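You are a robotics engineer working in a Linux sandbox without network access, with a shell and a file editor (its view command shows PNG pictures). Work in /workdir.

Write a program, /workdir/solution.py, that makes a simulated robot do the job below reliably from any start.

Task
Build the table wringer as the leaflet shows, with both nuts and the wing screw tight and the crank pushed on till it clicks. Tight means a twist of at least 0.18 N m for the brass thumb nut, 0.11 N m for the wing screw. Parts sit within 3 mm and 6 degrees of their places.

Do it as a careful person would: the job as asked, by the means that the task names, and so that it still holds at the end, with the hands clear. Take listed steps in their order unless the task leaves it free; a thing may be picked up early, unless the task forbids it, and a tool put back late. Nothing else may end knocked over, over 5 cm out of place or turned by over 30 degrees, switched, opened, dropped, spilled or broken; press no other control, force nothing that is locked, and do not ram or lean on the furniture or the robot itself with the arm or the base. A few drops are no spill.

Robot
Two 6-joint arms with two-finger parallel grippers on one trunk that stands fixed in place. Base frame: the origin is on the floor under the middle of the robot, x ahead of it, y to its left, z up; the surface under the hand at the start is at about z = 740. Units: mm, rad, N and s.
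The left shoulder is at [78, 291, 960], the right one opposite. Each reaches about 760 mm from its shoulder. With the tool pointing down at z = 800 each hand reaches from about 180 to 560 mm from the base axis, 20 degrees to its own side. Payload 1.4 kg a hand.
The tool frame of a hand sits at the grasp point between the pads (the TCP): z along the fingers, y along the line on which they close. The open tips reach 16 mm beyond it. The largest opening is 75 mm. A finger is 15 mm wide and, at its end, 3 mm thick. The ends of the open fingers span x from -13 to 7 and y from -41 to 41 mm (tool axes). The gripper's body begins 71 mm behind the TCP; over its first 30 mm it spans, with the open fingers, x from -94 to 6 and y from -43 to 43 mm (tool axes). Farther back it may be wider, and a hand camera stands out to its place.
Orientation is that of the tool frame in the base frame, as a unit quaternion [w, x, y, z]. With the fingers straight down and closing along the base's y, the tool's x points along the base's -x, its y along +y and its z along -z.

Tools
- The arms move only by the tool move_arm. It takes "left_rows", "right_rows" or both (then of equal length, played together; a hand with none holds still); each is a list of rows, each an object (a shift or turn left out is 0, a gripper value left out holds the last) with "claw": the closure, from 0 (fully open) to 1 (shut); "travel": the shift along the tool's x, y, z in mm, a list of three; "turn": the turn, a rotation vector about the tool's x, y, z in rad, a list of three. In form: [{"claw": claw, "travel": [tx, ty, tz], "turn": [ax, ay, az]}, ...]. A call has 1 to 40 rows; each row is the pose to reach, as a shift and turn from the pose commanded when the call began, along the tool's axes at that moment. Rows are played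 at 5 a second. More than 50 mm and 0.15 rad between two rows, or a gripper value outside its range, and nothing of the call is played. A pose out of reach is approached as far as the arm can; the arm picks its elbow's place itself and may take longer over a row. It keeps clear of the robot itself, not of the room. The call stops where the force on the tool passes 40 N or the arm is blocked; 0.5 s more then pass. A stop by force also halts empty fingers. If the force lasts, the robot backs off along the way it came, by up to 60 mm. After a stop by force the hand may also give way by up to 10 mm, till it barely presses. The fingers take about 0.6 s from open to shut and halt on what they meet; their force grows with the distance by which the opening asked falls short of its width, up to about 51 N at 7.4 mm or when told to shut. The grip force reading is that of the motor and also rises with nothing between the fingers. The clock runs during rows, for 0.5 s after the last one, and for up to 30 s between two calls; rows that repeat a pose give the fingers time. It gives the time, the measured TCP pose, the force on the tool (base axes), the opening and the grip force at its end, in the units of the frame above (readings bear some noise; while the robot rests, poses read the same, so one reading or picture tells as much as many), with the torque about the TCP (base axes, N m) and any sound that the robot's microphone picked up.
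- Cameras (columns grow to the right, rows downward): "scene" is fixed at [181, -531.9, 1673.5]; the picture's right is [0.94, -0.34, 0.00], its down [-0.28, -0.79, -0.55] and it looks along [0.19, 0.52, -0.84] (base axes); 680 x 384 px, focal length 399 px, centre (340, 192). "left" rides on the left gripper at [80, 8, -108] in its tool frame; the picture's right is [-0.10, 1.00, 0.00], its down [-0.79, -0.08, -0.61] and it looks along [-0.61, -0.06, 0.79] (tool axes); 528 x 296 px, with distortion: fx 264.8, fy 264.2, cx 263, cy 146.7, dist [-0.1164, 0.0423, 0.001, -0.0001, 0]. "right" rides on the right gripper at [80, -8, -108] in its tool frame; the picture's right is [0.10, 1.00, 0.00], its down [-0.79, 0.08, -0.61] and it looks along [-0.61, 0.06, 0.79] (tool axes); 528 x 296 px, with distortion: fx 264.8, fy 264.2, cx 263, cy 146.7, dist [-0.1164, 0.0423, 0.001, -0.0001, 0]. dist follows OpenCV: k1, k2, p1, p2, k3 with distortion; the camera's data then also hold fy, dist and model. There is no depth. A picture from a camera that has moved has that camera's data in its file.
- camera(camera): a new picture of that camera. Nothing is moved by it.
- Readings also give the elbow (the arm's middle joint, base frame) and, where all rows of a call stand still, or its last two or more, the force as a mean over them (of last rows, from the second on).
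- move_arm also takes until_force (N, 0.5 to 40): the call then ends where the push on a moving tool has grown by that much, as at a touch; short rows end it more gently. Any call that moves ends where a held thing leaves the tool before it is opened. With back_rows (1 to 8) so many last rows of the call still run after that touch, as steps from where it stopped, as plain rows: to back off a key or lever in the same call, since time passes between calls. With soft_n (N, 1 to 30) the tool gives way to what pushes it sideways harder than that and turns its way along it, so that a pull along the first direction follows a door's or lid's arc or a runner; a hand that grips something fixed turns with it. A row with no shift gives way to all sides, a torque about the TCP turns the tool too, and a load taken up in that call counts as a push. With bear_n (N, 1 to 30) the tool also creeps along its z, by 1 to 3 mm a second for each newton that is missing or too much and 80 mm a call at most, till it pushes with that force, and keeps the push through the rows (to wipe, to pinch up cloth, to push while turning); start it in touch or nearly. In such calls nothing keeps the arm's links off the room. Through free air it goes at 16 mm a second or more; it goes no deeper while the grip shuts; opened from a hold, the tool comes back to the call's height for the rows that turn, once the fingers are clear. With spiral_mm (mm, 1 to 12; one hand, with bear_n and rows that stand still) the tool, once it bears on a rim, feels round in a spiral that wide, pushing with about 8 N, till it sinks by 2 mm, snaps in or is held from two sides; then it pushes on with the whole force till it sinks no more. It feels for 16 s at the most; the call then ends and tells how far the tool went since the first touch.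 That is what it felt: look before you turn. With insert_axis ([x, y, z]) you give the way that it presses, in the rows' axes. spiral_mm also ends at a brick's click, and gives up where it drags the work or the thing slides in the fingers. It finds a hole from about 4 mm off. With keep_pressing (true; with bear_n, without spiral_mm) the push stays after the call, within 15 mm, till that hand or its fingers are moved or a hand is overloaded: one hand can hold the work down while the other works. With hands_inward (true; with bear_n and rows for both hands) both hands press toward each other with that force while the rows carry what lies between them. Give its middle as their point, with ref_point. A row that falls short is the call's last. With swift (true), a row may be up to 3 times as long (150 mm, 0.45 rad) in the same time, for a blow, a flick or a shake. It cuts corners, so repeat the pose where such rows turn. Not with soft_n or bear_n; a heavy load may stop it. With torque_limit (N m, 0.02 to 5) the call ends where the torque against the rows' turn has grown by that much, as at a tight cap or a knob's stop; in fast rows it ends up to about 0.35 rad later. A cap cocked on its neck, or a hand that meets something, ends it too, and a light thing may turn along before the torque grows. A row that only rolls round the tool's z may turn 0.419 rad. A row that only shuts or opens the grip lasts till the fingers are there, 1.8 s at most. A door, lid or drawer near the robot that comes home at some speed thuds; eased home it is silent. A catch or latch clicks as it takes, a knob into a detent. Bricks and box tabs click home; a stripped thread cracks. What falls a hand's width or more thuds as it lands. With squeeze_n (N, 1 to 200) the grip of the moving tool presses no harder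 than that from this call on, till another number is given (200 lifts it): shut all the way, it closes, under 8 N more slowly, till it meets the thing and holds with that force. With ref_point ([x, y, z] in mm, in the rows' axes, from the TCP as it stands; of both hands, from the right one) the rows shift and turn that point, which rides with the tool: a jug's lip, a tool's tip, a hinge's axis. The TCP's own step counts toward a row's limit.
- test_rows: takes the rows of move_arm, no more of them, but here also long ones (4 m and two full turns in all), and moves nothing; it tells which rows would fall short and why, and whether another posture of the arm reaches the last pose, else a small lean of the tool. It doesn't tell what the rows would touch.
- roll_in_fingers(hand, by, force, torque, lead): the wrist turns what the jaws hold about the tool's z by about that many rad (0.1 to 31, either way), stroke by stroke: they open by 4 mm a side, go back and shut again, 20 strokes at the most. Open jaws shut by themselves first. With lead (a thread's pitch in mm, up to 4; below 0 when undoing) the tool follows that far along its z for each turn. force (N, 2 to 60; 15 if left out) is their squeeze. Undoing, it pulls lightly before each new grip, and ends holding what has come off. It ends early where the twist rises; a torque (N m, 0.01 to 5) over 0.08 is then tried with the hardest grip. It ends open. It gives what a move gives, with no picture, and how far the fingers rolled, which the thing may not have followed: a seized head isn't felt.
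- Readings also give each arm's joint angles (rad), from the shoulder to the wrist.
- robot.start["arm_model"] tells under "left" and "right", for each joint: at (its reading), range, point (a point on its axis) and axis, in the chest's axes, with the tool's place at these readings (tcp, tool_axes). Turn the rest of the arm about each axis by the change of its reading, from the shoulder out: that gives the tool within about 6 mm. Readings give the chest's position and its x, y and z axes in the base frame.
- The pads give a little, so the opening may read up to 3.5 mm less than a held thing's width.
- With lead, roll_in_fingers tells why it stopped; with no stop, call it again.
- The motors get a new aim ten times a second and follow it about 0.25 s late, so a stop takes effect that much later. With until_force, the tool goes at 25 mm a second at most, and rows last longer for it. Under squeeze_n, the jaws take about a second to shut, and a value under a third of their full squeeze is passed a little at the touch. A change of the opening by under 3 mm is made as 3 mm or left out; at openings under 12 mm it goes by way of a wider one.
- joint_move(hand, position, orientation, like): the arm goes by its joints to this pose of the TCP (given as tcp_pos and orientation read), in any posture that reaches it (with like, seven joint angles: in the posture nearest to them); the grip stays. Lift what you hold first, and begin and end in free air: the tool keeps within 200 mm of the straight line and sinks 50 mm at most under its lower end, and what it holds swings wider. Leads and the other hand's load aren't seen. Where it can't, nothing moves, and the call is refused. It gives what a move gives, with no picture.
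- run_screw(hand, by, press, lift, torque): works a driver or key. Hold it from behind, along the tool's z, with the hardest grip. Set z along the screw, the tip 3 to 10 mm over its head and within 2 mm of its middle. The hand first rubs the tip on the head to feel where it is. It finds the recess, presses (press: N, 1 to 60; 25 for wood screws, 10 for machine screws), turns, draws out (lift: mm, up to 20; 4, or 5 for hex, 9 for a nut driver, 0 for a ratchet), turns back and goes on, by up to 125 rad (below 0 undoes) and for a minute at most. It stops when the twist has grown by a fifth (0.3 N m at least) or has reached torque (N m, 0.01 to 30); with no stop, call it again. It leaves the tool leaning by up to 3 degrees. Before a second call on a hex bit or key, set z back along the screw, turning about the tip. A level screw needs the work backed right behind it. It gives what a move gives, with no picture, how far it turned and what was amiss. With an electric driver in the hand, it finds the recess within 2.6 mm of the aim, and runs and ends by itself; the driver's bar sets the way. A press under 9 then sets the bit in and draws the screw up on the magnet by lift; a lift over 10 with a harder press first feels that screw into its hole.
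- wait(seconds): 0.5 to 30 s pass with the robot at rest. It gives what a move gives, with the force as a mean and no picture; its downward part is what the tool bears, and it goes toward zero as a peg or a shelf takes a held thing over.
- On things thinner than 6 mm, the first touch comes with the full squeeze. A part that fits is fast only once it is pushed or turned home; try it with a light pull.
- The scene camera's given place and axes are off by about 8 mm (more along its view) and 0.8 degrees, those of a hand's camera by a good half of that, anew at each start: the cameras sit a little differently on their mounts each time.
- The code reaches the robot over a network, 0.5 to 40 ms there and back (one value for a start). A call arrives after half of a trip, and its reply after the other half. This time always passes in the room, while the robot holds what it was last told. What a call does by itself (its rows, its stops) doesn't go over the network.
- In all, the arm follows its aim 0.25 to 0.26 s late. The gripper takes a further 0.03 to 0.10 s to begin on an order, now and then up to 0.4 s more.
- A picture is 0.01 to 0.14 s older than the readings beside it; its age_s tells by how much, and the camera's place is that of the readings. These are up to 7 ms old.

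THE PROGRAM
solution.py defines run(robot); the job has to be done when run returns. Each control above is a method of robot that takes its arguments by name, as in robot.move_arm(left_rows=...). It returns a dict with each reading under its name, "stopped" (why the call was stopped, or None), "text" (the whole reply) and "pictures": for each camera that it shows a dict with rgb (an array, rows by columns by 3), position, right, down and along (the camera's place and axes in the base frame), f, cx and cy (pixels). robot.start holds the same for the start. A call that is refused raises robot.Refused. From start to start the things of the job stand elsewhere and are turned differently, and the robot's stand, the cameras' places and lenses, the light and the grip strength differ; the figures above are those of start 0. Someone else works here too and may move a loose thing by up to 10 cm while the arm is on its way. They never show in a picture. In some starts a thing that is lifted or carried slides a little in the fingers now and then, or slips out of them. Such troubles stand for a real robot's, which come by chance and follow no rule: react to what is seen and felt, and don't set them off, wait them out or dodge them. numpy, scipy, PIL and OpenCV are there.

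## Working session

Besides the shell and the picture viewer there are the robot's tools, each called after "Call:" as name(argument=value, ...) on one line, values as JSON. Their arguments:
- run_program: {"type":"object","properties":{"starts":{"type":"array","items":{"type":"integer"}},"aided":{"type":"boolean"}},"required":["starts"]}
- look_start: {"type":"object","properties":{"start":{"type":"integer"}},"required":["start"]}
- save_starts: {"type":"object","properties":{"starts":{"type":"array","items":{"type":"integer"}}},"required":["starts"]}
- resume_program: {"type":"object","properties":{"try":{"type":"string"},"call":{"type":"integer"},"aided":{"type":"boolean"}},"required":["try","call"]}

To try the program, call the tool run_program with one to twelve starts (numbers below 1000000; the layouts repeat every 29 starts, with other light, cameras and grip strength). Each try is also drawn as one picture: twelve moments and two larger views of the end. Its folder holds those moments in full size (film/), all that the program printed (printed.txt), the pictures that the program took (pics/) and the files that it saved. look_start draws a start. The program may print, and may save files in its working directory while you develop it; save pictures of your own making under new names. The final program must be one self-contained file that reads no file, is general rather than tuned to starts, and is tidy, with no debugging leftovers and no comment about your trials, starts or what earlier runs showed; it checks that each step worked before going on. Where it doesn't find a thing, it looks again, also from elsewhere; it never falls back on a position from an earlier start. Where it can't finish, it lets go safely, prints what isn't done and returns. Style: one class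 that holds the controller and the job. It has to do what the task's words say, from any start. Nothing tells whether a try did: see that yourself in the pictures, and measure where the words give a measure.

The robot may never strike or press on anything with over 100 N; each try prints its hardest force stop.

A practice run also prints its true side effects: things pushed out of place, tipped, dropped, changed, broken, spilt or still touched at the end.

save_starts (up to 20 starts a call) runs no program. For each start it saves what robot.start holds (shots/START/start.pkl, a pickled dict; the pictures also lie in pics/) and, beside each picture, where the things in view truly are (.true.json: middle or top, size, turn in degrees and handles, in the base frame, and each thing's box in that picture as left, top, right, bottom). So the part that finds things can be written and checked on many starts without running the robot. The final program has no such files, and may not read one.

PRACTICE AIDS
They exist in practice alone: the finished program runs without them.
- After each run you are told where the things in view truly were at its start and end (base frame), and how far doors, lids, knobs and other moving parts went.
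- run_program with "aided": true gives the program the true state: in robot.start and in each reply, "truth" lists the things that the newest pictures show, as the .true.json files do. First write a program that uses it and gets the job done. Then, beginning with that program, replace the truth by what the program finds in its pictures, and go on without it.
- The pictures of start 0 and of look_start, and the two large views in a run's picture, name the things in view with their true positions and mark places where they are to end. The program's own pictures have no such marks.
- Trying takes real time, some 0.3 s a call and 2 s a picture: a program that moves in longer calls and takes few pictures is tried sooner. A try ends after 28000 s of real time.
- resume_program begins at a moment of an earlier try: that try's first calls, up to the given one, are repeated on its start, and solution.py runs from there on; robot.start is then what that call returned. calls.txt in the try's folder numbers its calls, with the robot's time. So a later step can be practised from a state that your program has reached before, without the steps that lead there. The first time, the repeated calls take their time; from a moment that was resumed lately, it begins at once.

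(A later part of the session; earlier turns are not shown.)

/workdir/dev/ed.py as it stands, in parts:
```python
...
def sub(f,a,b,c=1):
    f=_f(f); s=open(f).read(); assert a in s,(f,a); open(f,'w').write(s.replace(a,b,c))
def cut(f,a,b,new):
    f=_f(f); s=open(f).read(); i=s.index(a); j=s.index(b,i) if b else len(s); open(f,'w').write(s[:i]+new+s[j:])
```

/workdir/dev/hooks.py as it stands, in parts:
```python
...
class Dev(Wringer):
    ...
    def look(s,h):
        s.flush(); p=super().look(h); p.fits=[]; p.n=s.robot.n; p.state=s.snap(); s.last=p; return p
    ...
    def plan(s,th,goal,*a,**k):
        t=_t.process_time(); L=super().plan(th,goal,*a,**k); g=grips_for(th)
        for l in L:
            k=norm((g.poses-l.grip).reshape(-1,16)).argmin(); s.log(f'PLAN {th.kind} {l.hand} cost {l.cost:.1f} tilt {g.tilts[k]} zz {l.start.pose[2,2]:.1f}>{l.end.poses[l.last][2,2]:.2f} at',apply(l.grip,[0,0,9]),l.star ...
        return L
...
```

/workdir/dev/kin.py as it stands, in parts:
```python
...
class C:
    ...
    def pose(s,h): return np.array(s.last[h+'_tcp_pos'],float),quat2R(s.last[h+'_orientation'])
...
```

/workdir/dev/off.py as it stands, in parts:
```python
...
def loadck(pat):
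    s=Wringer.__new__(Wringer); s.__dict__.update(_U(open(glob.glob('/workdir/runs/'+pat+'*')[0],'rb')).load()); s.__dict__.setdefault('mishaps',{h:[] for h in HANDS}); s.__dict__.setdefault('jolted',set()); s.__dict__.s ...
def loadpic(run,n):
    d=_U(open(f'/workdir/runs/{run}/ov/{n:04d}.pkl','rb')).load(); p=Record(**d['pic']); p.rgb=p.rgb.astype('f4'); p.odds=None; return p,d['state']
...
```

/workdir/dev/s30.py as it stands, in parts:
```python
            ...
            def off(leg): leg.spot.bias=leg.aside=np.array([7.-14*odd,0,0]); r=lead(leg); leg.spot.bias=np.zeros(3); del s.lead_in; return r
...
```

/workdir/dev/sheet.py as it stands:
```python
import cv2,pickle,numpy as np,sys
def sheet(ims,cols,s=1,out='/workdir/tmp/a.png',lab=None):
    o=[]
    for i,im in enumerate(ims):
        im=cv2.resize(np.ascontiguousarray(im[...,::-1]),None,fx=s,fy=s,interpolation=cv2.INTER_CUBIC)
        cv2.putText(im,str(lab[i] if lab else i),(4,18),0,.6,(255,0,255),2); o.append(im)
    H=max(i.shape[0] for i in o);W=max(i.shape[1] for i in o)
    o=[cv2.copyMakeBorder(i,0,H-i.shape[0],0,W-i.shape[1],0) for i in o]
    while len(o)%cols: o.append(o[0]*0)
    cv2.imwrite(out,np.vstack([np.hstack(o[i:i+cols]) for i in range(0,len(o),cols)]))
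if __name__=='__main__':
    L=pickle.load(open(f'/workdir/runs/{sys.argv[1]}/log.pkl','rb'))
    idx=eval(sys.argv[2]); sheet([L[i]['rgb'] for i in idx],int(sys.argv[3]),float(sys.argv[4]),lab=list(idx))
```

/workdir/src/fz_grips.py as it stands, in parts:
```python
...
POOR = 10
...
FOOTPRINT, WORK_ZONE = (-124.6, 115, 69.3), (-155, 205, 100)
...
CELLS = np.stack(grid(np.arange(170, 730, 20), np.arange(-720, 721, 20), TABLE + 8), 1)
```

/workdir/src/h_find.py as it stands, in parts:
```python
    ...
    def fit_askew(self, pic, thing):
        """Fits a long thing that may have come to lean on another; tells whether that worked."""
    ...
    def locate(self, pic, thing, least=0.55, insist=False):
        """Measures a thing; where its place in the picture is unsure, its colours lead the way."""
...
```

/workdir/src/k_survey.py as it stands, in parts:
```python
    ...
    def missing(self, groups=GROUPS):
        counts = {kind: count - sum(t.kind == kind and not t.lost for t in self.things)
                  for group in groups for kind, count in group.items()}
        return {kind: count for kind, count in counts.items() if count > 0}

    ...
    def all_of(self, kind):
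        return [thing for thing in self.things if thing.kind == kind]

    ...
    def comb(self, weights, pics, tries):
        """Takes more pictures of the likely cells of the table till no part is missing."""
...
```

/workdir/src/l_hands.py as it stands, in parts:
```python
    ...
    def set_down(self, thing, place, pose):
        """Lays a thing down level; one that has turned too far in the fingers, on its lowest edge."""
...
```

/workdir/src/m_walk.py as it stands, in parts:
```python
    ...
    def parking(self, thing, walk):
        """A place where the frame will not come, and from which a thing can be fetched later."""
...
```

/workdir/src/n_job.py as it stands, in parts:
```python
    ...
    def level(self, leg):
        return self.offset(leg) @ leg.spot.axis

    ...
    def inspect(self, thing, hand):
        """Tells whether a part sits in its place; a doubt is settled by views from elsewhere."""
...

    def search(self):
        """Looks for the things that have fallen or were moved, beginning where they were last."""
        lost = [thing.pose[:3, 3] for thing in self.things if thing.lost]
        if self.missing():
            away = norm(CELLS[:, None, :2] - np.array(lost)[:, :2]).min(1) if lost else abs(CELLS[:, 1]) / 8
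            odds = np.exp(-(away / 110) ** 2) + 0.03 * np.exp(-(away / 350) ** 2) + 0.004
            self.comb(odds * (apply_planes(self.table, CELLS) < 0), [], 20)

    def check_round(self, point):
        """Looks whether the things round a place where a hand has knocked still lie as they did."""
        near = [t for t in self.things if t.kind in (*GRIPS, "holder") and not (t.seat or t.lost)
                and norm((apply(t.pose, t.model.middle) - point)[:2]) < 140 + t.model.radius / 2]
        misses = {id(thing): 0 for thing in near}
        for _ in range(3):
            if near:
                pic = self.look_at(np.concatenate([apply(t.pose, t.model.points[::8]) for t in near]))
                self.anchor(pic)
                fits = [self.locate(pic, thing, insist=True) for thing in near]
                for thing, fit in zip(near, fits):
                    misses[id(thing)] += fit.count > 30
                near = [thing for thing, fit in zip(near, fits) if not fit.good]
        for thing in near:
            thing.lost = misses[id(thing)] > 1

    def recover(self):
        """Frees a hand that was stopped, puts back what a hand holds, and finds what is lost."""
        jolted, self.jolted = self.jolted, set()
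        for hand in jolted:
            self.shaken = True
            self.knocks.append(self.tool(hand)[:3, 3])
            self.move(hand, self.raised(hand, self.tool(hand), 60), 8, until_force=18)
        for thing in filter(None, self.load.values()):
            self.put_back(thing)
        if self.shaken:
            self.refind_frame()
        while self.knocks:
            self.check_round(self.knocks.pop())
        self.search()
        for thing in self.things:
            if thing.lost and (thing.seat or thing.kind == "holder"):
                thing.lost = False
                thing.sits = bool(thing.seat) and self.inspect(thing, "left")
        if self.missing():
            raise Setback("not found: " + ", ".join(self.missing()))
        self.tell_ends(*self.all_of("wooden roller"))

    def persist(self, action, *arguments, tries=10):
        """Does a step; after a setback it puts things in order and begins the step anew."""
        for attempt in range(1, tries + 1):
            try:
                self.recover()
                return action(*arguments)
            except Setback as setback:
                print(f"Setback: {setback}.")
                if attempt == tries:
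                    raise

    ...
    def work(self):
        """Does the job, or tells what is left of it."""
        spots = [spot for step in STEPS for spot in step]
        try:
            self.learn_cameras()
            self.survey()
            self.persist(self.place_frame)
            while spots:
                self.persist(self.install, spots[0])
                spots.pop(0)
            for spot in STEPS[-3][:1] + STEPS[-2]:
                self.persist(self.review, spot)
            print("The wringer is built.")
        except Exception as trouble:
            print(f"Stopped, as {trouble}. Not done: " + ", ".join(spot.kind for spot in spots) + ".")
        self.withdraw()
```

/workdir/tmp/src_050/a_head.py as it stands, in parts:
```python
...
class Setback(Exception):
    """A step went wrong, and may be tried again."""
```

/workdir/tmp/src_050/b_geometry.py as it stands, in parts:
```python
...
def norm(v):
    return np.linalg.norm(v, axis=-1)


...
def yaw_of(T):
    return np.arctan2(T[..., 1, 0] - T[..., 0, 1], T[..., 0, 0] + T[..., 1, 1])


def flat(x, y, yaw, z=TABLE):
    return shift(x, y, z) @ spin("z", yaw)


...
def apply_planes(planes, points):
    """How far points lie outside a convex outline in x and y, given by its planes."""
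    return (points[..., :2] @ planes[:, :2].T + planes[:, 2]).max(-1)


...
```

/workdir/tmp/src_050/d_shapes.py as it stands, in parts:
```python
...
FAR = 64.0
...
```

```bash
cd /workdir && sed -n 455,500p runs/051_start297/log.txt | cut -c1-220; cat src/g_filter.py
```

```text
906 1613s     end of stroke tq 0.09 F [4.4, -4.6, -0.4] 49.9
912 1627s     end of stroke tq 0.09 F [4.6, -4.1, 0.1] 50.2
918 1640s     end of stroke tq 0.08 F [3.5, -3.9, 0.9] 49.9
920 1641s   meas 920 frame share 0.80 n 135 sur 1  [-0.5 -0.4  0.3] [-0.   0.   0.1]
920 1641s   meas 920 beam share 0.87 n 141 sur 2  [-0.1  0.2  0.3] [ 0.  -0.  -0.1]
920 1641s   GAUGE 920 screw [-1.6  1.3  6.8] True 0.67/119 [ -0.1  -0.5 -59. ]
923 1651s     end of stroke tq 0.09 F [5.4, -5.2, 2.2] 14.7
929 1666s     end of stroke tq 0.06 F [4.9, -5.9, 0.7] 14.7
935 1682s     end of stroke tq 0.11 F [4.6, -4.1, 1.6] 15.0
941 1696s     end of stroke tq 0.09 F [5.5, -6.9, 0.1] 15.0
947 1710s     end of stroke tq 0.11 F [3.8, -5.3, 0.3] 15.0
949 1711s   meas 949 frame share 0.84 n 139 sur 1  [-0.2  0.3  0.8] [ 0.  -0.   0.1]
949 1711s   meas 949 beam share 0.94 n 131 sur 2  [0.2 0.2 0.1] [ 0.  -0.  -0.1]
949 1711s   GAUGE 949 screw [ 1.4  0.1 -0.2] True 0.69/126 [   0.1   -0.6 -166.5]
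952 1720s     end of stroke tq 0.12 F [3.4, -4.1, 2.6] 49.3
958 1737s     end of stroke tq 0.08 F [5.1, -4.5, 0.0] 49.6
964 1753s     end of stroke tq 0.09 F [6.1, -3.7, 0.4] 50.2
970 1769s     end of stroke tq 0.09 F [4.8, -4.9, 0.2] 50.2
975 1783s   > move_arm | stopped in row 28 (left hand): the torque grew by the amount asked; the commanded pose is now the measured one
983 1792s   > move_arm | stopped in row 2 (left hand): the held thing left the tool; the commanded pose is now the measured one
984 1794s   > move_arm | stopped in row 2 (left hand): the held thing left the tool; the commanded pose is now the measured one
999 1809s     end of stroke tq 0.21 F [-4.9, 4.4, -7.3] 14.7
1001 1810s   meas 1001 frame share 0.87 n 111 sur 1  [-0.6 -0.2  0.3] [-0.  0.  0.]
1001 1810s   meas 1001 beam share 0.73 n 137 sur 1  [ 0.3 -0.1 -0.3] [-0.  -0.  -0.1]
1001 1810s   GAUGE 1001 screw None True 0.38/101 [ 0.3 -0.2 87.6]
1005 1819s   > move_arm | stopped in row 3 (left hand): the torque grew by the amount asked; the commanded pose is now the measured one
1011 1824s     end of stroke tq 0.96 F [-11.5, 7.2, -4.7] 15.7
1014 1830s CK screw cpu 158 rss 503
1014 1830s INSTALL board [ 0.  57.6 88. ]
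1014 1830s PLAN board right cost 3.6 tilt 10 zz 1.0>0.95 at [-30.1   0.   11. ] [ 369.5 -197.1  740. ] -> [393.   46.9 830.7] cpu 0.2
1015 1835s   ARRIVAL left [-13.8  -5.2  -1. ]
1018 1840s   meas 1018 board share 1.00 n 194 sur 3  [ 1.4  0.  -1.3] [0.1 0.  0.1]
1020 1844s   appr calls 2 miss [-0.5 -1.1  0.6] F [-0.5, -0.5, 3.6]
1021 1846s   shut 49.0 [-5.8, -1.3, 3.2]
1023 1848s   load 1023 board share 0.97 n 161 w 49.0 [-1.   0.1  0.5] [-0.1 -0.1  0.1]
1025 1851s   meas 1025 frame share 0.95 n 141 sur 2  [-0.1  0.6 -0.9] [ 0.1 -0.   0.1]
1025 1851s   meas 1025 beam share 0.98 n 112 sur 2  [-0.2 -0.3 -0.3] [ 0.  -0.1 -0.1]
1025 1851s   load 1025 board share 0.99 n 159 w 49.0 [-1.6  0.1  0.7] [-0.2  4.6  0.1]
1029 1855s   meas 1029 frame share 0.91 n 121 sur 7  [-0.3  1.9 -0.2] [ 0.1  0.  -0.1]
1029 1855s   meas 1029 beam share 0.94 n 73 sur 1  [-0.2 -0.2 -0.5] [-0.  -0.1 -0. ]
1029 1855s   load 1029 board share 0.99 n 159 w 49.0 [-0.1 -0.   0.3] [ 0.  -0.1 -0. ]
1037 1863s   creep to 4.7 True 0.4,-1.5,21.4 0.2,-1.2,10.7 0.1,-1.1,8.7 -0.1,-1.6,7.5 -0.0,-2.2,6.8 0.4,-1.8,4.3 F [-0.2, -0.9, 5.2]
1038 1864s   creep to 2.7 True 0.4,-1.8,4.3 0.2,-1.0,1.4 F [-8.1, -5.8, 3.3]
1039 1864s   meas 1039 frame share 0.78 n 139 sur 0  [-0.3  0.9 -0.1] [0.1 0.1 0.1]
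1039 1864s   meas 1039 beam share 1.00 n 25 sur 0  [ 0.2  0.3 -0.3] [-0.1 -0.   0. ]
1039 1864s   load 1039 board share 1.00 n 162 w 49.0 [0.7 0.  0.4] [ 0.1 -3.6 -0.2]
class Wringer:
    """The controller of both arms, and the job."""

    def __init__(self, robot):
        self.robot, self.reply = robot, robot.start
        count = len(ARM_SPREAD)
        self.cov = np.diag(np.tile(ARM_SPREAD ** 2, 2))
        self.arm_slot = {"left": slice(0, count), "right": slice(count, 2 * count)}
        self.errors = {hand: ARM_USUAL.copy() for hand in HANDS}
        self.seen_at = {hand: np.zeros(6) for hand in HANDS}
        self.order = {hand: self.reading(hand) for hand in HANDS}
        self.opening = dict.fromkeys(HANDS, OPEN)
        self.load, self.mishaps = dict.fromkeys(HANDS), {hand: [] for hand in HANDS}
        self.mount, self.given, self.lens = {}, {}, {}
        self.things, self.frame, self.table, self.clicked = [], None, None, False
        self.bearable, self.station = POOR, None
        self.jolted, self.knocks, self.shaken = set(), [], False
        self.random = np.random.default_rng(0)

    # -- what is known: the errors of the arms and the places of the things --------------------

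    def add_thing(self, kind, pose, spread=(8.0, 0.1)):
        thing = thing_at(kind, pose)
        thing.slot = len(self.cov)
        self.cov = np.pad(self.cov, (0, 3))
        self.things.append(thing)
        self.doubt(thing, *spread)
        return thing

    def doubt(self, thing, mm, rad):
        """Keeps the thing's pose as a guess that is only this good."""
        slot = slice(thing.slot, thing.slot + 3)
        self.cov[slot] = self.cov[:, slot] = 0
        self.cov[slot, slot] = np.diag([mm ** 2, mm ** 2, rad ** 2])

    def follows(self, things):
        """How the filter's state changes when these things shift and turn with the frame."""
        G = np.zeros((len(self.cov), 3))
        for thing in things:
            x, y = (thing.pose - self.frame.pose)[:2, 3]
            G[thing.slot:thing.slot + 3] = (1, 0, -y), (0, 1, x), (0, 0, 1)
        return G

    def loosen(self, thing, mm, rad):
        """Allows for a thing having moved a little; the frame takes its parts along."""
        if thing is self.frame:
            G = self.follows([t for t in self.things if t.seat or t is thing])
        else:
            G = np.eye(len(self.cov))[:, thing.slot:thing.slot + 3]
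        self.cov += G * np.square((mm, mm, rad)) @ G.T

    def attach(self, thing, spot, pose):
        """From now on a part's place is known as well as the frame's, but for its play."""
        thing.seat, thing.pose = spot, pose
        self.doubt(thing, 0, 0)
        A = np.eye(len(self.cov))
        A[:, self.frame.slot:self.frame.slot + 3] += self.follows([thing])
        self.cov = A @ self.cov @ A.T
        self.loosen(thing, 0.8, 0.8 / thing.model.radius)

    def forget_local(self, hand, q):
        """The local part of an arm's error holds only near the posture where it was seen."""
        keep = np.exp(-norm(q - self.seen_at[hand]) / 0.5)
        self.seen_at[hand] = q
        rows = np.arange(len(self.cov))[self.arm_slot[hand]][LOCAL]
        self.errors[hand][LOCAL] *= keep
        self.cov[rows] *= keep
        self.cov[:, rows] *= keep
        self.cov[rows, rows] += (1 - keep ** 2) * ARM_SPREAD[LOCAL] ** 2

    def shake(self, hand, rad):
        """Allows for the play in an arm's joints having shifted."""
        rows = np.arange(len(self.cov))[self.arm_slot[hand]][LOCAL]
        self.cov[rows, rows] += (rad * np.array([0.4, 0.4, 0.4, 1, 1, 1])) ** 2

    def eye(self, pic):
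        return true_tool(pic.hand, pic.q, self.errors[pic.hand]) @ self.mount[pic.hand]

    def expect(self, pic, thing):
        """The thing's pose in the camera's axes, and its derivative by the filter's state."""
        self.forget_local(pic.hand, pic.q)
        nudges = 1e-3 * ARM_SPREAD
        errors = self.errors[pic.hand] + np.r_[[0 * nudges], np.diag(nudges)]
        T = inv(true_tool(pic.hand, pic.q, errors) @ self.mount[pic.hand]) @ thing.pose
        H = np.zeros((6, len(self.cov)))
        H[:, self.arm_slot[pic.hand]] = untwist(inv(T[0]) @ T[1:]).T / nudges
        H[:3, thing.slot:thing.slot + 2] = thing.pose[:2, :3].T
        H[3:, thing.slot + 2] = thing.pose[2, :3]
        return T[0], H

    def occluders(self, pic, thing):
        back = inv(self.eye(pic))
        others = [(o.model, back @ o.pose) for o in self.things
                  if o is not thing and not o.hand and not o.lost]
        load = self.load[pic.hand]
        if inv(back)[0, 3] < SHELF.high[0]:
            others.append((SHELF, back))
        if load and load is not thing:
            others.append((load.model, inv(self.mount[pic.hand]) @ load.held))
        return others

    def measure(self, pic, thing, start=None, least=0.55):
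        """Fits a resting thing in a picture; a good fit goes into the filter."""
        expected, H = self.expect(pic, thing)
        sight = inv(expected)[:3, 3] - thing.model.middle
        floor = np.diag([0.12 ** 2] * 3 + [(0.08 * DEG) ** 2] * 3) + thing.model.slack
        floor[:3, :3] += np.outer(sight, sight) * 0.003 ** 2
        spread = H @ self.cov @ H.T + floor
        blur = np.sqrt(np.trace(spread[:3, :3]) + np.trace(spread[3:, 3:]) * thing.model.radius ** 2 / 3)
        reach = np.clip(1.5 * blur * pic.focal[0] / norm(sight), 3, 10 if start is None else 6)
        reaches = [r for r in (reach, 0.55 * reach) if r > 2.5] + [2.5]
        fit = fit_edges(pic, thing.model, expected, spread, self.occluders(pic, thing), start, reaches)
        miss = untwist(inv(expected) @ fit.T)
        fit.surprise = miss @ np.linalg.solve(spread, miss)
        fit.good = fit.share >= least and fit.count >= 12 and fit.surprise < 60
        if fit.good:
            damp = np.linalg.inv(2 * np.eye(6) + fit.info @ floor)
            info, pull = damp @ fit.info, damp @ (fit.info + np.linalg.inv(spread)) @ miss
            gain = self.cov @ H.T @ np.linalg.inv(np.eye(6) + info @ (spread - floor))
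            self.cov -= gain @ info @ H @ self.cov
            self.cov = (self.cov + self.cov.T) / 2
            self.correct(gain @ pull)
        return fit

    def correct(self, change):
        for hand in HANDS:
            self.errors[hand] += change[self.arm_slot[hand]]
        for thing in self.things:
            dx, dy, turn = change[thing.slot:thing.slot + 3]
            thing.pose = shift(dx, dy, 0) @ about(thing.pose[:3, 3], spin("z", turn)) @ thing.pose
```

```bash
cd /workdir && sed -n 1,283p src/m_walk.py | grep -n "def \|set_down\|tug(" ; grep -n "def thing_at" -A8 src/*.py; sed -n '/def movable/,/def swing/p' src/m_walk.py | head -120; grep -il crack runs/*/log.txt | head; for d in runs/050_*; do echo $d $(tail -1 $d/calls.txt | cut -c1-60) $(stat -c %y $d/log.txt | cut -c12-19) $(tail -1 $d/printed.txt | cut -c1-50); done; stat -c %y runs/050_start29*/ck0044* runs/050_start29*/solution.py | head -3
```

```text
3:    def suits(self, pose):
21:    def stranded(self, pose):
42:    def movable(thing):
46:    def gaps_round_frame(self, poses, zone):
59:    def least_gaps(self):
64:    def cheek_tools(poses, end, grips):
68:    def walks(self, stations):
105:    def swing_grip(self, end, angle):
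122:    def heave(self, hand, poses, end, grip):
126:        def lag(k):
136:    def swing(self, end, angle, hand, grip, width):
164:    def seek_frame(self, pic):
176:    def refind_frame(self):
196:    def parking(self, thing, walk):
222:    def has_room(self, walk):
236:    def next_walk(self):
238:        def options():
267:    def place_frame(self):
275:                self.set_down(thing, place, place.poses[self.bring(thing, place).last])
src/fz_grips.py:218:def thing_at(kind, pose):
src/fz_grips.py-219-    return Record(kind=kind, model=SHAPES[kind], pose=pose, hand=None, seat=None, sits=False,
src/fz_grips.py-220-                  lost=False, unsure=False, askew=False, begun=False, snags=0)
src/fz_grips.py-221-
src/fz_grips.py-222-
src/fz_grips.py-223-# The things to be found, the larger ones first, and the first views of each hand.
src/fz_grips.py-224-GROUPS = [{"beam": 1, "pan": 1, "wooden roller": 1, "spring": 1}, {"top roller": 1},
src/fz_grips.py-225-          {"board": 2, "crank": 1},
src/fz_grips.py-226-          {"holder": 1, "screw": 1, "block": 2, "bearing": 2, "nut": 2, "guide": 2, "collar": 2}]
    def movable(thing):
        """Whether a thing may be set down elsewhere; a roller might roll away."""
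        return thing.kind in GRIPS and "roller" not in thing.kind

    def gaps_round_frame(self, poses, zone):
        """How far each of the things lies outside a zone of the frame at each of some poses."""
        gaps = []
        for thing in self.things:
            points = apply(thing.pose, thing.model.points)
            points = points[points[:, 2] < TABLE + 60]
            if thing is self.frame or thing.lost or not len(points):
                gaps.append(np.full(poses.shape[:-2], FAR))
            else:
                points = points[np.unique((points[:, :2] / 15).round(), True, axis=0)[1]]
                gaps.append(outside(apply(inv(poses), points), zone).min(-1))
        return np.stack(gaps, -1)

    def least_gaps(self):
        """How near the frame may come to each thing."""
        return np.minimum(self.gaps_round_frame(self.frame.pose, FOOTPRINT) - 4, 16)

    @staticmethod
    def cheek_tools(poses, end, grips):
        """Tool poses that hold one end of the frame, for each of its poses and each grip."""
        return (poses @ spin("z", (end < 0) * np.pi))[..., None, :, :] @ grips.poses

    def walks(self, stations):
        """Series of swings that end at one of some stations, the cheapest first."""
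        fixed = np.array([not self.movable(thing) for thing in self.things])
        least, crowds = self.least_gaps(), self.gaps_round_frame(stations, WORK_ZONE) <= 0
        ends, angles = grid(SIGNS, np.r_[-50:0:5, 5:51:5] * DEG)
        motions = swinging(ends[:, None], angles[:, None], np.linspace(0, 1, 5))
        moves = [k for k in range(len(ends)) if self.swing_grip(ends[k], angles[k])]
        poses, paths = self.frame.pose[None], np.zeros((1, 0), int)
        touched, found = np.zeros((1, len(fixed)), bool), []
        while len(poses) and paths.shape[1] + 3 < min([walk.cost for walk in found] + [12]):
            node, move = grid(range(len(poses)), range(len(ends)) if paths.size else moves)
            new = poses[node] @ motions[move, -1]
            misses = apart(new, stations)
            ahead = np.float32((~touched * 1.0) @ (crowds * (1 + 50 * fixed)).T + touched.sum(1)[:, None])
            best, miss = np.argsort((misses / 100 + ahead[node]).min(1)), misses.min(1)
            cells = np.c_[new[:, :2, 3] / (8 + 12 * (miss[:, None] > 100)), yaw_of(new) / 0.08]
            best = best[np.sort(np.unique(cells[best].round(), True, axis=0)[1])][:600]
            sweeps = poses[node[best], None] @ motions[move[best]]
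            hit = self.gaps_round_frame(sweeps[:, 1:], FOOTPRINT).min(1) < least
            brink = apply_planes(self.table, apply(sweeps, CHEEKS))
            good = ~hit[:, fixed].any(1) & (brink < np.maximum(brink[:, :1] + 3, -25)).all((1, 2))
            tools = [self.cheek_tools(sweeps[good, ::2], ends[move[best[good]], None], grips)
                     for grips in CHEEK_GRIPS]
            tools = shift(0, 0, HEAVE) @ np.concatenate(tools, 2)
            good[good] = np.max([inverse(hand, tools)[1].min(1) for hand in HANDS], (0, 2)) > 0.2
            best = best[good]
            poses, paths = new[best], np.c_[paths[node[best]], move[best]]
            touched = touched[node[best]] | hit[good]
            there = np.flatnonzero(miss[best] < 40)
            for k, hit in zip(there, self.gaps_round_frame(poses[there], WORK_ZONE) <= 0):
                if not hit[fixed].any():
                    found.append(Record(
                        swings=list(zip(ends[paths[k]], angles[paths[k]])), pose=poses[k],
                        in_way=[self.things[i] for i in np.flatnonzero(touched[k] | hit)],
                        cost=paths.shape[1] + (touched[k] | hit).sum() + miss[best[k]] / 15))
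        return sorted(found, key=lambda walk: walk.cost)

    def swing_grip(self, end, angle):
runs/050_start290 1202 2070.4 s move_arm 16:42:05 BUILT
runs/050_start291 1245 2154.5 s move_arm 16:50:49 BUILT
runs/050_start292 546 1409.1 s camera 15:52:23 CRASH <run_path>.Setback: not found: bearing
runs/050_start293 1200 2250.9 s move_arm 16:45:11 CRASH <run_path>.Setback: there is no place to put
runs/050_start294 1254 2234.2 s move_arm 16:52:53 BUILT
runs/050_start295 1224 2117.7 s move_arm 16:43:39 BUILT
runs/050_start296 1085 2029.7 s move_arm 16:46:35 CRASH <run_path>.Setback: there is no place to put
runs/050_start297 1552 3260.7 s camera 17:09:08 CRASH <run_path>.Setback: not found: board
runs/050_start298 1294 2264.3 s move_arm 16:57:16 BUILT
runs/050_start299 1440 2495.2 s move_arm 17:10:34 BUILT
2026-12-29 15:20:05.522110853 +0000
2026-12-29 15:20:26.293384884 +0000
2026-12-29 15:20:52.509457045 +0000
```

```bash
cd /workdir && sed -n 196,283p src/m_walk.py; cat dev/ed.py; cat dev/s10.py; for d in runs/050_* runs/051_* runs/045_*; do awk '/ meas .* (board|pan|beam|spring|crank) .*BAD/ && prev ~ /load/ {print FILENAME, $0} {prev=$0}' $d/log.txt | cut -c1-140; done | head -20
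```

```text
    def parking(self, thing, walk):
        """A place where the frame will not come, and from which a thing can be fetched later."""
        sweep, pose = [], self.frame.pose
        for end, angle in walk.swings:
            sweep += list(pose @ swinging(end, angle, np.linspace(0, 1, 5)))
            pose = sweep[-1]
        zones = [(np.array(sweep + [pose]), FOOTPRINT), (pose[None], WORK_ZONE)]
        start, best = self.rate(thing, self.source(thing)), (POOR + 6, None)
        for room, spacing in ((22, 30), (12, 15)):
            poses, gap = self.free_spots(thing, zones, room, spacing)
            xy = apply(poses, thing.model.middle)[:, :2]
            spans = np.min([abs(norm(xy - shoulder(hand)[:2]) - 330) for hand in HANDS], 0)
            wish = spans + 0.25 * norm(xy - thing.pose[:2, 3]) - 3 * np.minimum(gap, 40)
            for k in np.argsort(wish)[:30]:
                place, kept = self.resting(thing, poses[k]), self.frame.pose
                self.frame.pose = pose
                later = self.rate(thing, place).rated.min()
                self.frame.pose = kept
                cost = min((self.rate(thing, place).rated + start.rated).min(), 6) + later
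                best = min(best, (cost, place), key=lambda b: b[0])
                if cost < 1.5:
                    break
            if best[0] < 5:
                break
        return best[1]

    def has_room(self, walk):
        """Whether all that is in the way of a walk can be put elsewhere."""
        kept = [thing.pose for thing in walk.in_way]
        try:
            for thing in walk.in_way:
                place = self.parking(thing, walk)
                if place is None:
                    return False
                thing.pose = place.pose
            return True
        finally:
            for thing, pose in zip(walk.in_way, kept):
                thing.pose = pose

    def next_walk(self):
        """The best walk for the frame, which may be none at all, with the things in its way."""
        def options():
            gaps = self.gaps_round_frame(self.frame.pose, WORK_ZONE)
            near = [thing for thing, gap in zip(self.things, gaps) if gap <= 0 and self.movable(thing)]
            yield Record(swings=[], pose=self.frame.pose, in_way=near)
            stations = STATIONS[apply_planes(self.table, apply(STATIONS, CHEEKS)).max(1) < -25]
            for _ in range(6):
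                walks = self.walks(stations) if len(stations) else []
                for _ in range(5):
                    if walks:
                        yield walks[0]
                        tried = walks[0].pose[None]
                        walks = [walk for walk in walks if apart(tried, walk.pose[None]) > 25]
                        stations = stations[apart(tried, stations)[0] > 50]

        for walk in options():
            screened = self.stranded(walk.pose)
            if screened is not None:
                things = list({id(thing): thing for thing in walk.in_way + screened}.values())
                walk.in_way = sorted(filter(self.handy, things), key=lambda thing: -thing.model.radius)
                if walk.swings:
                    sweep = self.frame.pose @ swinging(*walk.swings[0], np.linspace(0.25, 1, 4))
                    hit = self.gaps_round_frame(sweep, FOOTPRINT).min(0) < self.least_gaps()
                    things = [self.things[k] for k in np.flatnonzero(hit)]
                if all(any(thing is other for other in walk.in_way) for thing in things):
                    if self.has_room(walk):
                        return walk
        self.bearable += POOR
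        raise Setback("no way is found to bring the frame within reach")

    def place_frame(self):
        """Walks the frame, like a cupboard, to where both arms can work on it."""
        for _ in range(16):
            walk = self.next_walk()
            for thing in walk.in_way:
                place = self.parking(thing, walk)
                if place is None:
                    raise Setback(f"there is no room for the {thing.kind}")
                self.set_down(thing, place, place.poses[self.bring(thing, place).last])
            if not walk.swings:
                self.station = self.frame.pose
                return
            grip = self.swing_grip(*walk.swings[0])
            if grip:
                self.swing(*walk.swings[0], *grip)
        raise Setback("the frame does not come within reach")

import os
def _f(f): return '/workdir/'+f if '/' in f else f'/workdir/src/{f}.py'
def sub(f,a,b,c=1):
    f=_f(f); s=open(f).read(); assert a in s,(f,a); open(f,'w').write(s.replace(a,b,c))
def cut(f,a,b,new):
    f=_f(f); s=open(f).read(); i=s.index(a); j=s.index(b,i) if b else len(s); open(f,'w').write(s[:i]+new+s[j:])
def script(s): s.job()
runs/050_start291/log.txt 121 273s   meas 121 pan share 0.38 n 527 sur 81 BAD [ -7.5 -14.9 -10.6] [0.4 1.1 1.2]
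runs/050_start292/log.txt 103 200s   meas 103 pan share 0.53 n 504 sur 31 BAD [-16.5  -0.3  -3.5] [0.3 0.5 0.6]
runs/051_start299/log.txt 90 161s   meas 90 board share 0.51 n 155 sur 5 BAD [ 4.8 -5.   1.7] [-0.2 -0.1  1.1]
runs/045_start284/log.txt 78 183s   meas 78 beam share 0.21 n 152 sur 2 BAD [-3.4 -1.6 -0.9] [ 0.   0.2 -2.1]
```

```bash
cd /workdir && grep -n "def outside" -A6 src/*.py; grep -n "^FOOTPRINT\|^WORK_ZONE" -A2 src/*.py; grep -n "begun\|askew" src/*.py | cut -c1-170; cat dev/off.py; grep -n "class Shape\|self.radius\|self.corners\|self.low\|self.high" src/d_shapes.py
```

```text
src/b_geometry.py:83:def outside(points, zone):
src/b_geometry.py-84-    """How far points lie outside a rectangle (x from, x to, half its width in y)."""
src/b_geometry.py-85-    x, y = points[..., 0], points[..., 1]
src/b_geometry.py-86-    dx, dy = np.maximum(zone[0] - x, x - zone[1]), abs(y) - zone[2]
src/b_geometry.py-87-    return np.where((dx > 0) & (dy > 0), np.hypot(dx, dy), np.maximum(dx, dy))
src/b_geometry.py-88-
src/b_geometry.py-89-
src/fz_grips.py:201:FOOTPRINT, WORK_ZONE = (-124.6, 115, 69.3), (-155, 205, 100)
src/fz_grips.py-202-LANDMARKS = skin("frame", 14)[::4]
src/fz_grips.py-203-FIXTURES = ("leaflet", "cradle", "holder")
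src/fz_grips.py:175:# How the parts may be turned in their seats; the crank hangs askew till it is pushed home.
src/fz_grips.py:220:                  lost=False, unsure=False, askew=False, begun=False, snags=0)
src/h_find.py:146:    def fit_askew(self, pic, thing):
src/i_motion.py:83:            thing.askew, self.load[hand] = True, thing
src/i_motion.py:149:            points = apply(PIVOTS @ load.held if load.askew else load.held, skin(load.kind)).reshape(-1, 3)
src/k_survey.py:138:                    thing.lost = not self.fit_askew(pics[-1], thing)
src/l_hands.py:45:        thing.hand, thing.seat, thing.askew, thing.grip, self.load[hand] = hand, None, False, leg.grip, thing
src/l_hands.py:55:                thing.askew = True
src/l_hands.py:102:            fit.good = fit.good or (thing.begun and thing.model.radius > 60 and self.fit_askew(pic, thing))
src/l_hands.py:127:            thing.held, thing.askew = self.mount[hand] @ fit.T, False
src/l_hands.py:143:        self.travel(hand, self.raised(hand, hover, 0.6 * thing.model.radius) if thing.askew else hover)
src/l_hands.py:147:        if thing.askew or not self.feasible(hand, np.array([target, self.backed(target, 35)]), 0.01):
src/l_hands.py:153:        if (self.tool(hand) - target)[2, 3] > 10 and not thing.askew:
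src/l_hands.py:157:        thing.lost, thing.askew = not self.locate(self.look(hand), thing).good and thing.askew, False
src/n_job.py:92:            leg.thing.askew = True
src/n_job.py:363:                                 key=lambda t: (not (t.begun and self.handy(t)), self.pick_cost(t)))
src/n_job.py:364:            thing.begun = True
"""offline helpers"""
import sys,pickle,glob,time,json; sys.path.insert(0,'/workdir/dev')
exec(''.join(open(f).read() for f in sorted(glob.glob('/workdir/src/[a-y]*.py'))))
from sheet import sheet
np.set_printoptions(suppress=True,precision=2,linewidth=200)
def qpose(r,h):
    w,x,y,z=r[h+'_orientation']; T=shift(r[h+'_tcp_pos']); T[:3,:3]=Rotation.from_quat([x,y,z,w]).as_matrix(); return T
def blank():
    return Wringer(Record(start={k:v for h in HANDS for k,v in ((h+'_tcp_pos',PARKED[h][:3,3]),(h+'_orientation',np.roll(Rotation.from_matrix(PARKED[h][:3,:3]).as_quat(),1)),(h+'_width',75))}))
def offline(L,fing=None):
    s=blank()
    P=[]
    for h in HANDS:
        S=[p for p in L if p['cam']==h]
        m=np.array([inv(qpose(p['read'],h))@picture(p).given for p in S]); s.given[h]=m[0]@twist(np.median(untwist(inv(m[0])@m),0))
        s.mount[h],q=fit_mount(h,[(picture(p),p['read'][h+'_width']) for p in S[:8]])
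    for p in L:
        if p['cam']=='scene': P.append(None); continue
        h=p['cam']; pic=picture(p); pic.hand=h; pic.q=inverse(h,pic.given@inv(s.given[h]))[0]; pic.hidden=hand_mask(pic,s.mount[h],p['read'][h+'_width']); pic.tag=p['tag']; pic.raw=p; P.append(pic)
    return s,P
def draw(pic,items,s=3,box=None,gam=.7,mask=False):
    im=(255*(pic.rgb/255.)**gam).astype('u1')
    if mask: im[cv2.morphologyEx(pic.hidden.astype('u1'),cv2.MORPH_GRADIENT,np.ones((2,2)))>0]=(0,255,0)
    im=cv2.resize(im,None,fx=s,fy=s,interpolation=cv2.INTER_CUBIC)
    for i,(M,T) in enumerate(items):
        E=visible_edges(pic,M,T,[o for j,o in enumerate(items) if j!=i])
        for u in E.pixels: cv2.circle(im,tuple((((u+.5)*s-.5)*16).astype(int)),int(5*s),(255,0,255) if i%2==0 else (0,255,255),-1,cv2.LINE_AA,4)
    if box is not None: im=im[int(max(box[1],0)*s):int(box[3]*s),int(max(box[0],0)*s):int(box[2]*s)]
    return im
def crop(pic,M,T,size=330,others=()):
    u=project(pic,apply(T,M.corners)); a=np.clip(u.min(0)-8,0,[510,280]); b=np.clip(u.max(0)+8,a+10,[528,296]); im=draw(pic,[(M,T),*others],4,(*a,*b)); s=size/max(im.shape[:2]); return cv2.resize(im,None,fx=s,fy=s,interpolation=cv2.INTER_AREA)
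exec(open('/workdir/dev/hooks.py').read().split('class Dev')[0].replace('precision=1','precision=2'))
def loadck(pat):
    s=Wringer.__new__(Wringer); s.__dict__.update(_U(open(glob.glob('/workdir/runs/'+pat+'*')[0],'rb')).load()); s.__dict__.setdefault('mishaps',{h:[] for h in HANDS}); s.__dict__.setdefault('jolted',set()); s.__dict__.setdefault('shaken',False); s.__dict__.setdefault('knocks',[]); s.__dict__.setdefault('station',s.frame.pose); [t.__dict__.setdefault(k,False) for t in s.things for k in ('askew','begun')]; [t.__dict__.setdefault('snags',0) for t in s.things]; return s
def loadpic(run,n):
    d=_U(open(f'/workdir/runs/{run}/ov/{n:04d}.pkl','rb')).load(); p=Record(**d['pic']); p.rgb=p.rgb.astype('f4'); p.odds=None; return p,d['state']
def allpics(run): return [loadpic(run,int(f[-8:-4]))[0] for f in sorted(glob.glob(f'/workdir/runs/{run}/ov/*.pkl'))]
```

```bash
cd /workdir && cp -r src tmp/src_051 && cat > tmp/e1.py <<'E'
from ed import *
sub('fz_grips',"begun=False, snags=0)","begun=False, laid=False, snags=0)")
sub('l_hands',"""            fit.good = fit.good or (thing.begun and thing.model.radius > 60 and self.fit_askew(pic, thing))
""","""            if not fit.good and (thing.begun or thing.laid) and thing.model.radius > 60:
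                fit.good = self.fit_askew(pic, thing)
""")
sub('l_hands',"""        thing.lost, thing.askew = not self.locate(self.look(hand), thing).good and thing.askew, False
""","""        thing.lost = not self.locate(self.look(hand), thing).good and thing.askew
        thing.askew, thing.laid = False, True
""")
sub('m_walk',"def parking(self, thing, walk):","def parking(self, thing, swings=(), shunned=()):")
sub('m_walk',"""        for end, angle in walk.swings:
            sweep += list""","""        for end, angle in swings:
            sweep += list""")
sub('m_walk',"(pose[None], WORK_ZONE)]\n        start","(pose[None], WORK_ZONE), *shunned]\n        start")
sub('m_walk',"self.parking(thing, walk)","self.parking(thing, walk.swings)",2)
cut('n_job',"    def search(self):","    def check_round",'''    def search(self):
        """Looks for the things that have fallen or were moved, beginning where they were last."""
        lost = np.array([thing.pose[:2, 3] for thing in self.things if thing.lost])
        if self.missing():
            away = norm(CELLS[:, None, :2] - lost).min(1) if len(lost) else abs(CELLS[:, 1]) / 8
            odds = np.exp(-(away / 110) ** 2) + 0.03 * np.exp(-(away / 350) ** 2) + 0.004
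            self.comb(odds * (apply_planes(self.table, CELLS) < 0), [], 20)

    def uncover(self):
        """Moves away a long thing that was set down near a missing one; tells whether there was any."""
        pairs = [(norm((t.pose - other.pose)[:2, 3]) - t.model.radius, t, other)
                 for t, other in product(self.things, repeat=2)
                 if other.lost and t.laid and t.model.radius > 60 and not (t.seat or t.lost)]
        gap, thing, hidden = min(pairs, key=lambda pair: pair[0], default=(FAR, None, None))
        if gap < 110:
            (x, y, _), level = abs(thing.model.corners).max(0), flat(*thing.pose[:2, 3], yaw_of(thing.pose))
            place = self.parking(thing, shunned=[(level[None], (-x, x, y))])
            thing.laid = bool(place)
            if place:
                self.set_down(thing, place, place.poses[self.bring(thing, place).last])
                thing.laid, hidden.pose = False, level
        return gap < 110

''')
sub('n_job',"""        self.search()
        for thing in self.things:
            if thing.lost and (thing.seat or thing.kind == "holder"):
                thing.lost = False
                thing.sits = bool(thing.seat) and self.inspect(thing, "left")
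        if self.missing():
            raise Setback("not found: " + ", ".join(self.missing()))
""","""        self.search()
        for thing in self.things:
            if thing.lost and (thing.seat or thing.kind == "holder"):
                thing.lost = False
                thing.sits = bool(thing.seat) and self.inspect(thing, "left")
        if self.missing() and self.uncover():
            self.search()
        self.vain = self.vain + 1 if self.missing() else 0
        if self.vain:
            raise Setback("not found: " + ", ".join(self.missing()))
""")
sub('n_job',"if attempt == tries:","if attempt == tries or self.vain == 5:")
sub('g_filter',"self.bearable, self.station = POOR, None","self.bearable, self.station, self.vain = POOR, None, 0")
sub('n_job','''            print("The wringer is built.")
''','''            unseen = [thing.kind for thing in self.things if thing.seat and not thing.sits]
            print("Not seen in place: " + ", ".join(unseen) + "." if unseen else "The wringer is built.")
''')
sub('dev/off.py',"for k in ('askew','begun')]","for k in ('askew','begun','laid')]; s.__dict__.setdefault('vain',0)")
E
PYTHONPATH=dev python3 tmp/e1.py; grep -n "parking\|def job" -A0 dev/hooks.py dev/*.py | head; sed -n '/def job/,/^    def [a-z]*(/p' dev/hooks.py | head -30
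cat > tmp/t1.py <<'E'
exec(open('/workdir/dev/off.py').read())
s=loadck('051_start299/ck1148')
for t in s.things: print(t.kind,t.pose[:3,3],t.lost,bool(t.seat))
b=[t for t in s.all_of('board')]
for t in b: t.laid=True
def bring(thing,place):
    print('bring',thing.kind,thing.pose[:3,3],'->',place.pose[:3,3]); return s.plan(thing,place)[-1]
s.bring=bring; s.set_down=lambda *a:None
t0=time.time(); print(s.uncover(),time.time()-t0)
# would the tilted board be fitted?
for n in (673,675):
    pic,st=loadpic('051_start299',n)
    thing=min(b,key=lambda t:norm(t.pose[:2,3]-(520,-300)))
    keep=thing.pose.copy()
    f=s.locate(pic,thing,0.65,insist=True); print(n,f.good,f.share,f.count)
    if not f.good: print(s.fit_askew(pic,thing),thing.pose)
    thing.pose=keep
E
OMP_NUM_THREADS=1 python3 tmp/t1.py
```

```text
dev/hooks.py:119:    def job(s,upto=99):
--
dev/fmap2.py:11:def job(a):
--
dev/fmap3.py:15:def job(a):
--
dev/hooks.py:119:    def job(s,upto=99):
    def job(s,upto=99):
        if s.frame is None: s.learn_cameras(); s.survey(); s.ck('survey')
        if not any(t.seat for t in s.things): s.persist(s.place_frame); s.ck('placed')
        L=[sp for st in STEPS for sp in st]; n=sum(bool(t.seat) for t in s.things)
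        for sp in L[n-getattr(s,'redo',0):upto]: s.persist(s.install,sp)
        if upto>50:
            for sp in STEPS[-3][:1]+STEPS[-2]: s.persist(s.review,sp)
        s.log('DONE'); s.withdraw(); print('BUILT')
    def next_walk(s):
        t=_t.process_time()
        try: return super().next_walk()
        finally: s.log(f'next_walk cpu {_t.process_time()-t:.0f}')
    def dump(s):
frame [409.67  83.14 740.  ] False False
leaflet [674.04 163.59 740.  ] False False
beam [410.29  82.05 916.  ] False True
spring [408.91  83.83 885.  ] False True
pan [409.23  82.48 754.  ] False True
wooden roller [409.67  83.14 820.  ] False True
top roller [409.67  83.14 864.  ] False True
board [ 372.84 -299.61  740.  ] False False
board [ 520. -300.  740.] False False
crank [ 251.07 -108.97  751.9 ] False False
guide [ 479.25 -148.59  740.  ] False False
holder [ 394.87 -133.16  740.  ] False False
guide [ 546.74 -164.06  740.  ] False False
nut [ 464.51 -262.42  740.  ] True False
collar [448.15 176.9  932.  ] False True
block [387.06 -15.3  863.5 ] False True
nut [554.41 -75.75 740.  ] False False
collar [371.2  -10.63 932.  ] False True
screw [ 658.7  -166.43  747.8 ] False False
block [432.29 181.57 863.5 ] False True
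bearing [432.29 181.57 798.  ] False True
bearing [387.06 -15.3  798.  ] False True
cradle [525.46 604.8  740.  ] False False
bring board [ 520. -300.  740.] -> [ 400. -240.  740.]
True 1.8952817916870117
673 False 0.4866262298195466 209.39737623941542
True [[   0.48   -0.87    0.15  524.64]
 [   0.87    0.49    0.05 -302.  ]
 [  -0.12    0.1     0.99  749.85]
 [   0.      0.      0.      1.  ]]
675 True 0.6842766699374514 142.60847949140148
```

```bash
cd /workdir && grep -n "FALLEN\|RIGHTING" src/*.py | cut -c1-160; sed -n '/^FALLEN/,/^def thing_at/p' src/fz_grips.py | head -5; sed -n '/^RIGHTING/,+32p' src/fz_grips.py; ls runs/050_start292/ck* runs/050_start290/ck*
```

```text
src/e_parts.py:122:FALLEN = {"crank": [LYING["crank"] @ spin("x", np.pi)], "guide": [tipped("guide", "x", 90)],
src/e_parts.py:129:    ways = [LYING.get(thing.kind, np.eye(4))] + FALLEN.get(thing.kind, [])
src/fz_grips.py:71:RIGHTING = {"bearing": righting("bearing", (7, 13), 10.8), "block": righting("block", (11, 18), 10.7),
src/fz_grips.py:76:    return thing.kind in RIGHTING and thing.pose[2, 2] < 0.7
src/fz_grips.py:80:    return (RIGHTING if toppled(thing) else GRIPS)[thing.kind]
src/h_find.py:102:            return rests + FALLEN.get(kind, [])
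src/h_find.py:132:                    rated.append((merit - 0.15 * (kind in RIGHTING and pose[2, 2] < 0.7), pose, kind))
src/j_plan.py:266:            ways, rounds = ways + [np.eye(4)] + FALLEN[thing.kind][:int(thing.pose[2, 2] < -0.7)], rounds[:1]
RIGHTING = {"bearing": righting("bearing", (7, 13), 10.8), "block": righting("block", (11, 18), 10.7),
            "guide": righting("guide", (11, 17))}


def toppled(thing):
    return thing.kind in RIGHTING and thing.pose[2, 2] < 0.7


def grips_for(thing):
    return (RIGHTING if toppled(thing) else GRIPS)[thing.kind]


def tugs(points, opening, overs=(3, 6), corner=0, rolls=0):
    """Tool poses with the fingertips as low as some points, and reaching more or less far over them.

    On a square thing with corners this far out, they bite before they reach its middle. A hand that
    is rolled lifts its camera off the table, so that it can lie flatter and reach farther."""
    k, yaw, tilt, over = grid(range(len(points)), range(0, 360, 10),
                              (-30, -20, -10, 0, 15, 30, 40, 45, 49, 52, 54, 56, 58, 60, 63), overs)
    roll = np.broadcast_to(rolls, len(points))[k]
    tilted = spin("y", -tilt * DEG) @ DOWN @ spin("z", roll * DEG)
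    tips = apply(tilted, np.concatenate([finger_cuts(opening, side)[0] for side in SIGNS]))
    poses = (shift(np.array(points)[k]) @ spin("z", yaw * DEG)
             @ shift(over - apply(tilted, finger_cuts(0, 1)[0])[..., 0].max(1), 0, -tips[..., 2].min(1)) @ tilted)
    bite = over + corner * np.sin(abs(45 - yaw % 90) * DEG)
    costs = ((tilt - 10) / 45) ** 2 + 9 * np.maximum(1 - bite / 9, 0) ** 2 + abs(over - 6) / 15 + abs(roll) / 12
    return Record(poses=poses[bite >= 3], costs=costs[bite >= 3], width=opening, manner="pinch")


def pinches(heights, opening, corner=0, rolls=0):
    return [tugs([(0, 0, z) for z in heights], opening, np.arange(-9, 10, 2), corner, rolls)]


runs/050_start290/ck0044_survey.pkl
runs/050_start290/ck0105_swing.pkl
runs/050_start290/ck0117_placed.pkl
runs/050_start290/ck0117_swing.pkl
runs/050_start290/ck0169_pan.pkl
runs/050_start290/ck0197_bearing.pkl
runs/050_start290/ck0245_bearing.pkl
runs/050_start290/ck0295_woodenroller.pkl
runs/050_start290/ck0337_toproller.pkl
runs/050_start290/ck0387_block.pkl
runs/050_start290/ck0418_block.pkl
runs/050_start290/ck0463_spring.pkl
runs/050_start290/ck0508_beam.pkl
runs/050_start290/ck0549_collar.pkl
runs/050_start290/ck0579_collar.pkl
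runs/050_start290/ck0700_nut.pkl
runs/050_start290/ck0812_nut.pkl
runs/050_start290/ck0949_screw.pkl
runs/050_start290/ck0994_board.pkl
runs/050_start290/ck1049_board.pkl
runs/050_start290/ck1094_guide.pkl
runs/050_start290/ck1123_guide.pkl
runs/050_start290/ck1191_crank.pkl
runs/050_start290/ck1192_board.pkl
runs/050_start290/ck1196_guide.pkl
runs/050_start290/ck1199_guide.pkl
runs/050_start292/ck0044_survey.pkl
runs/050_start292/ck0089_swing.pkl
runs/050_start292/ck0546_crash.pkl
```

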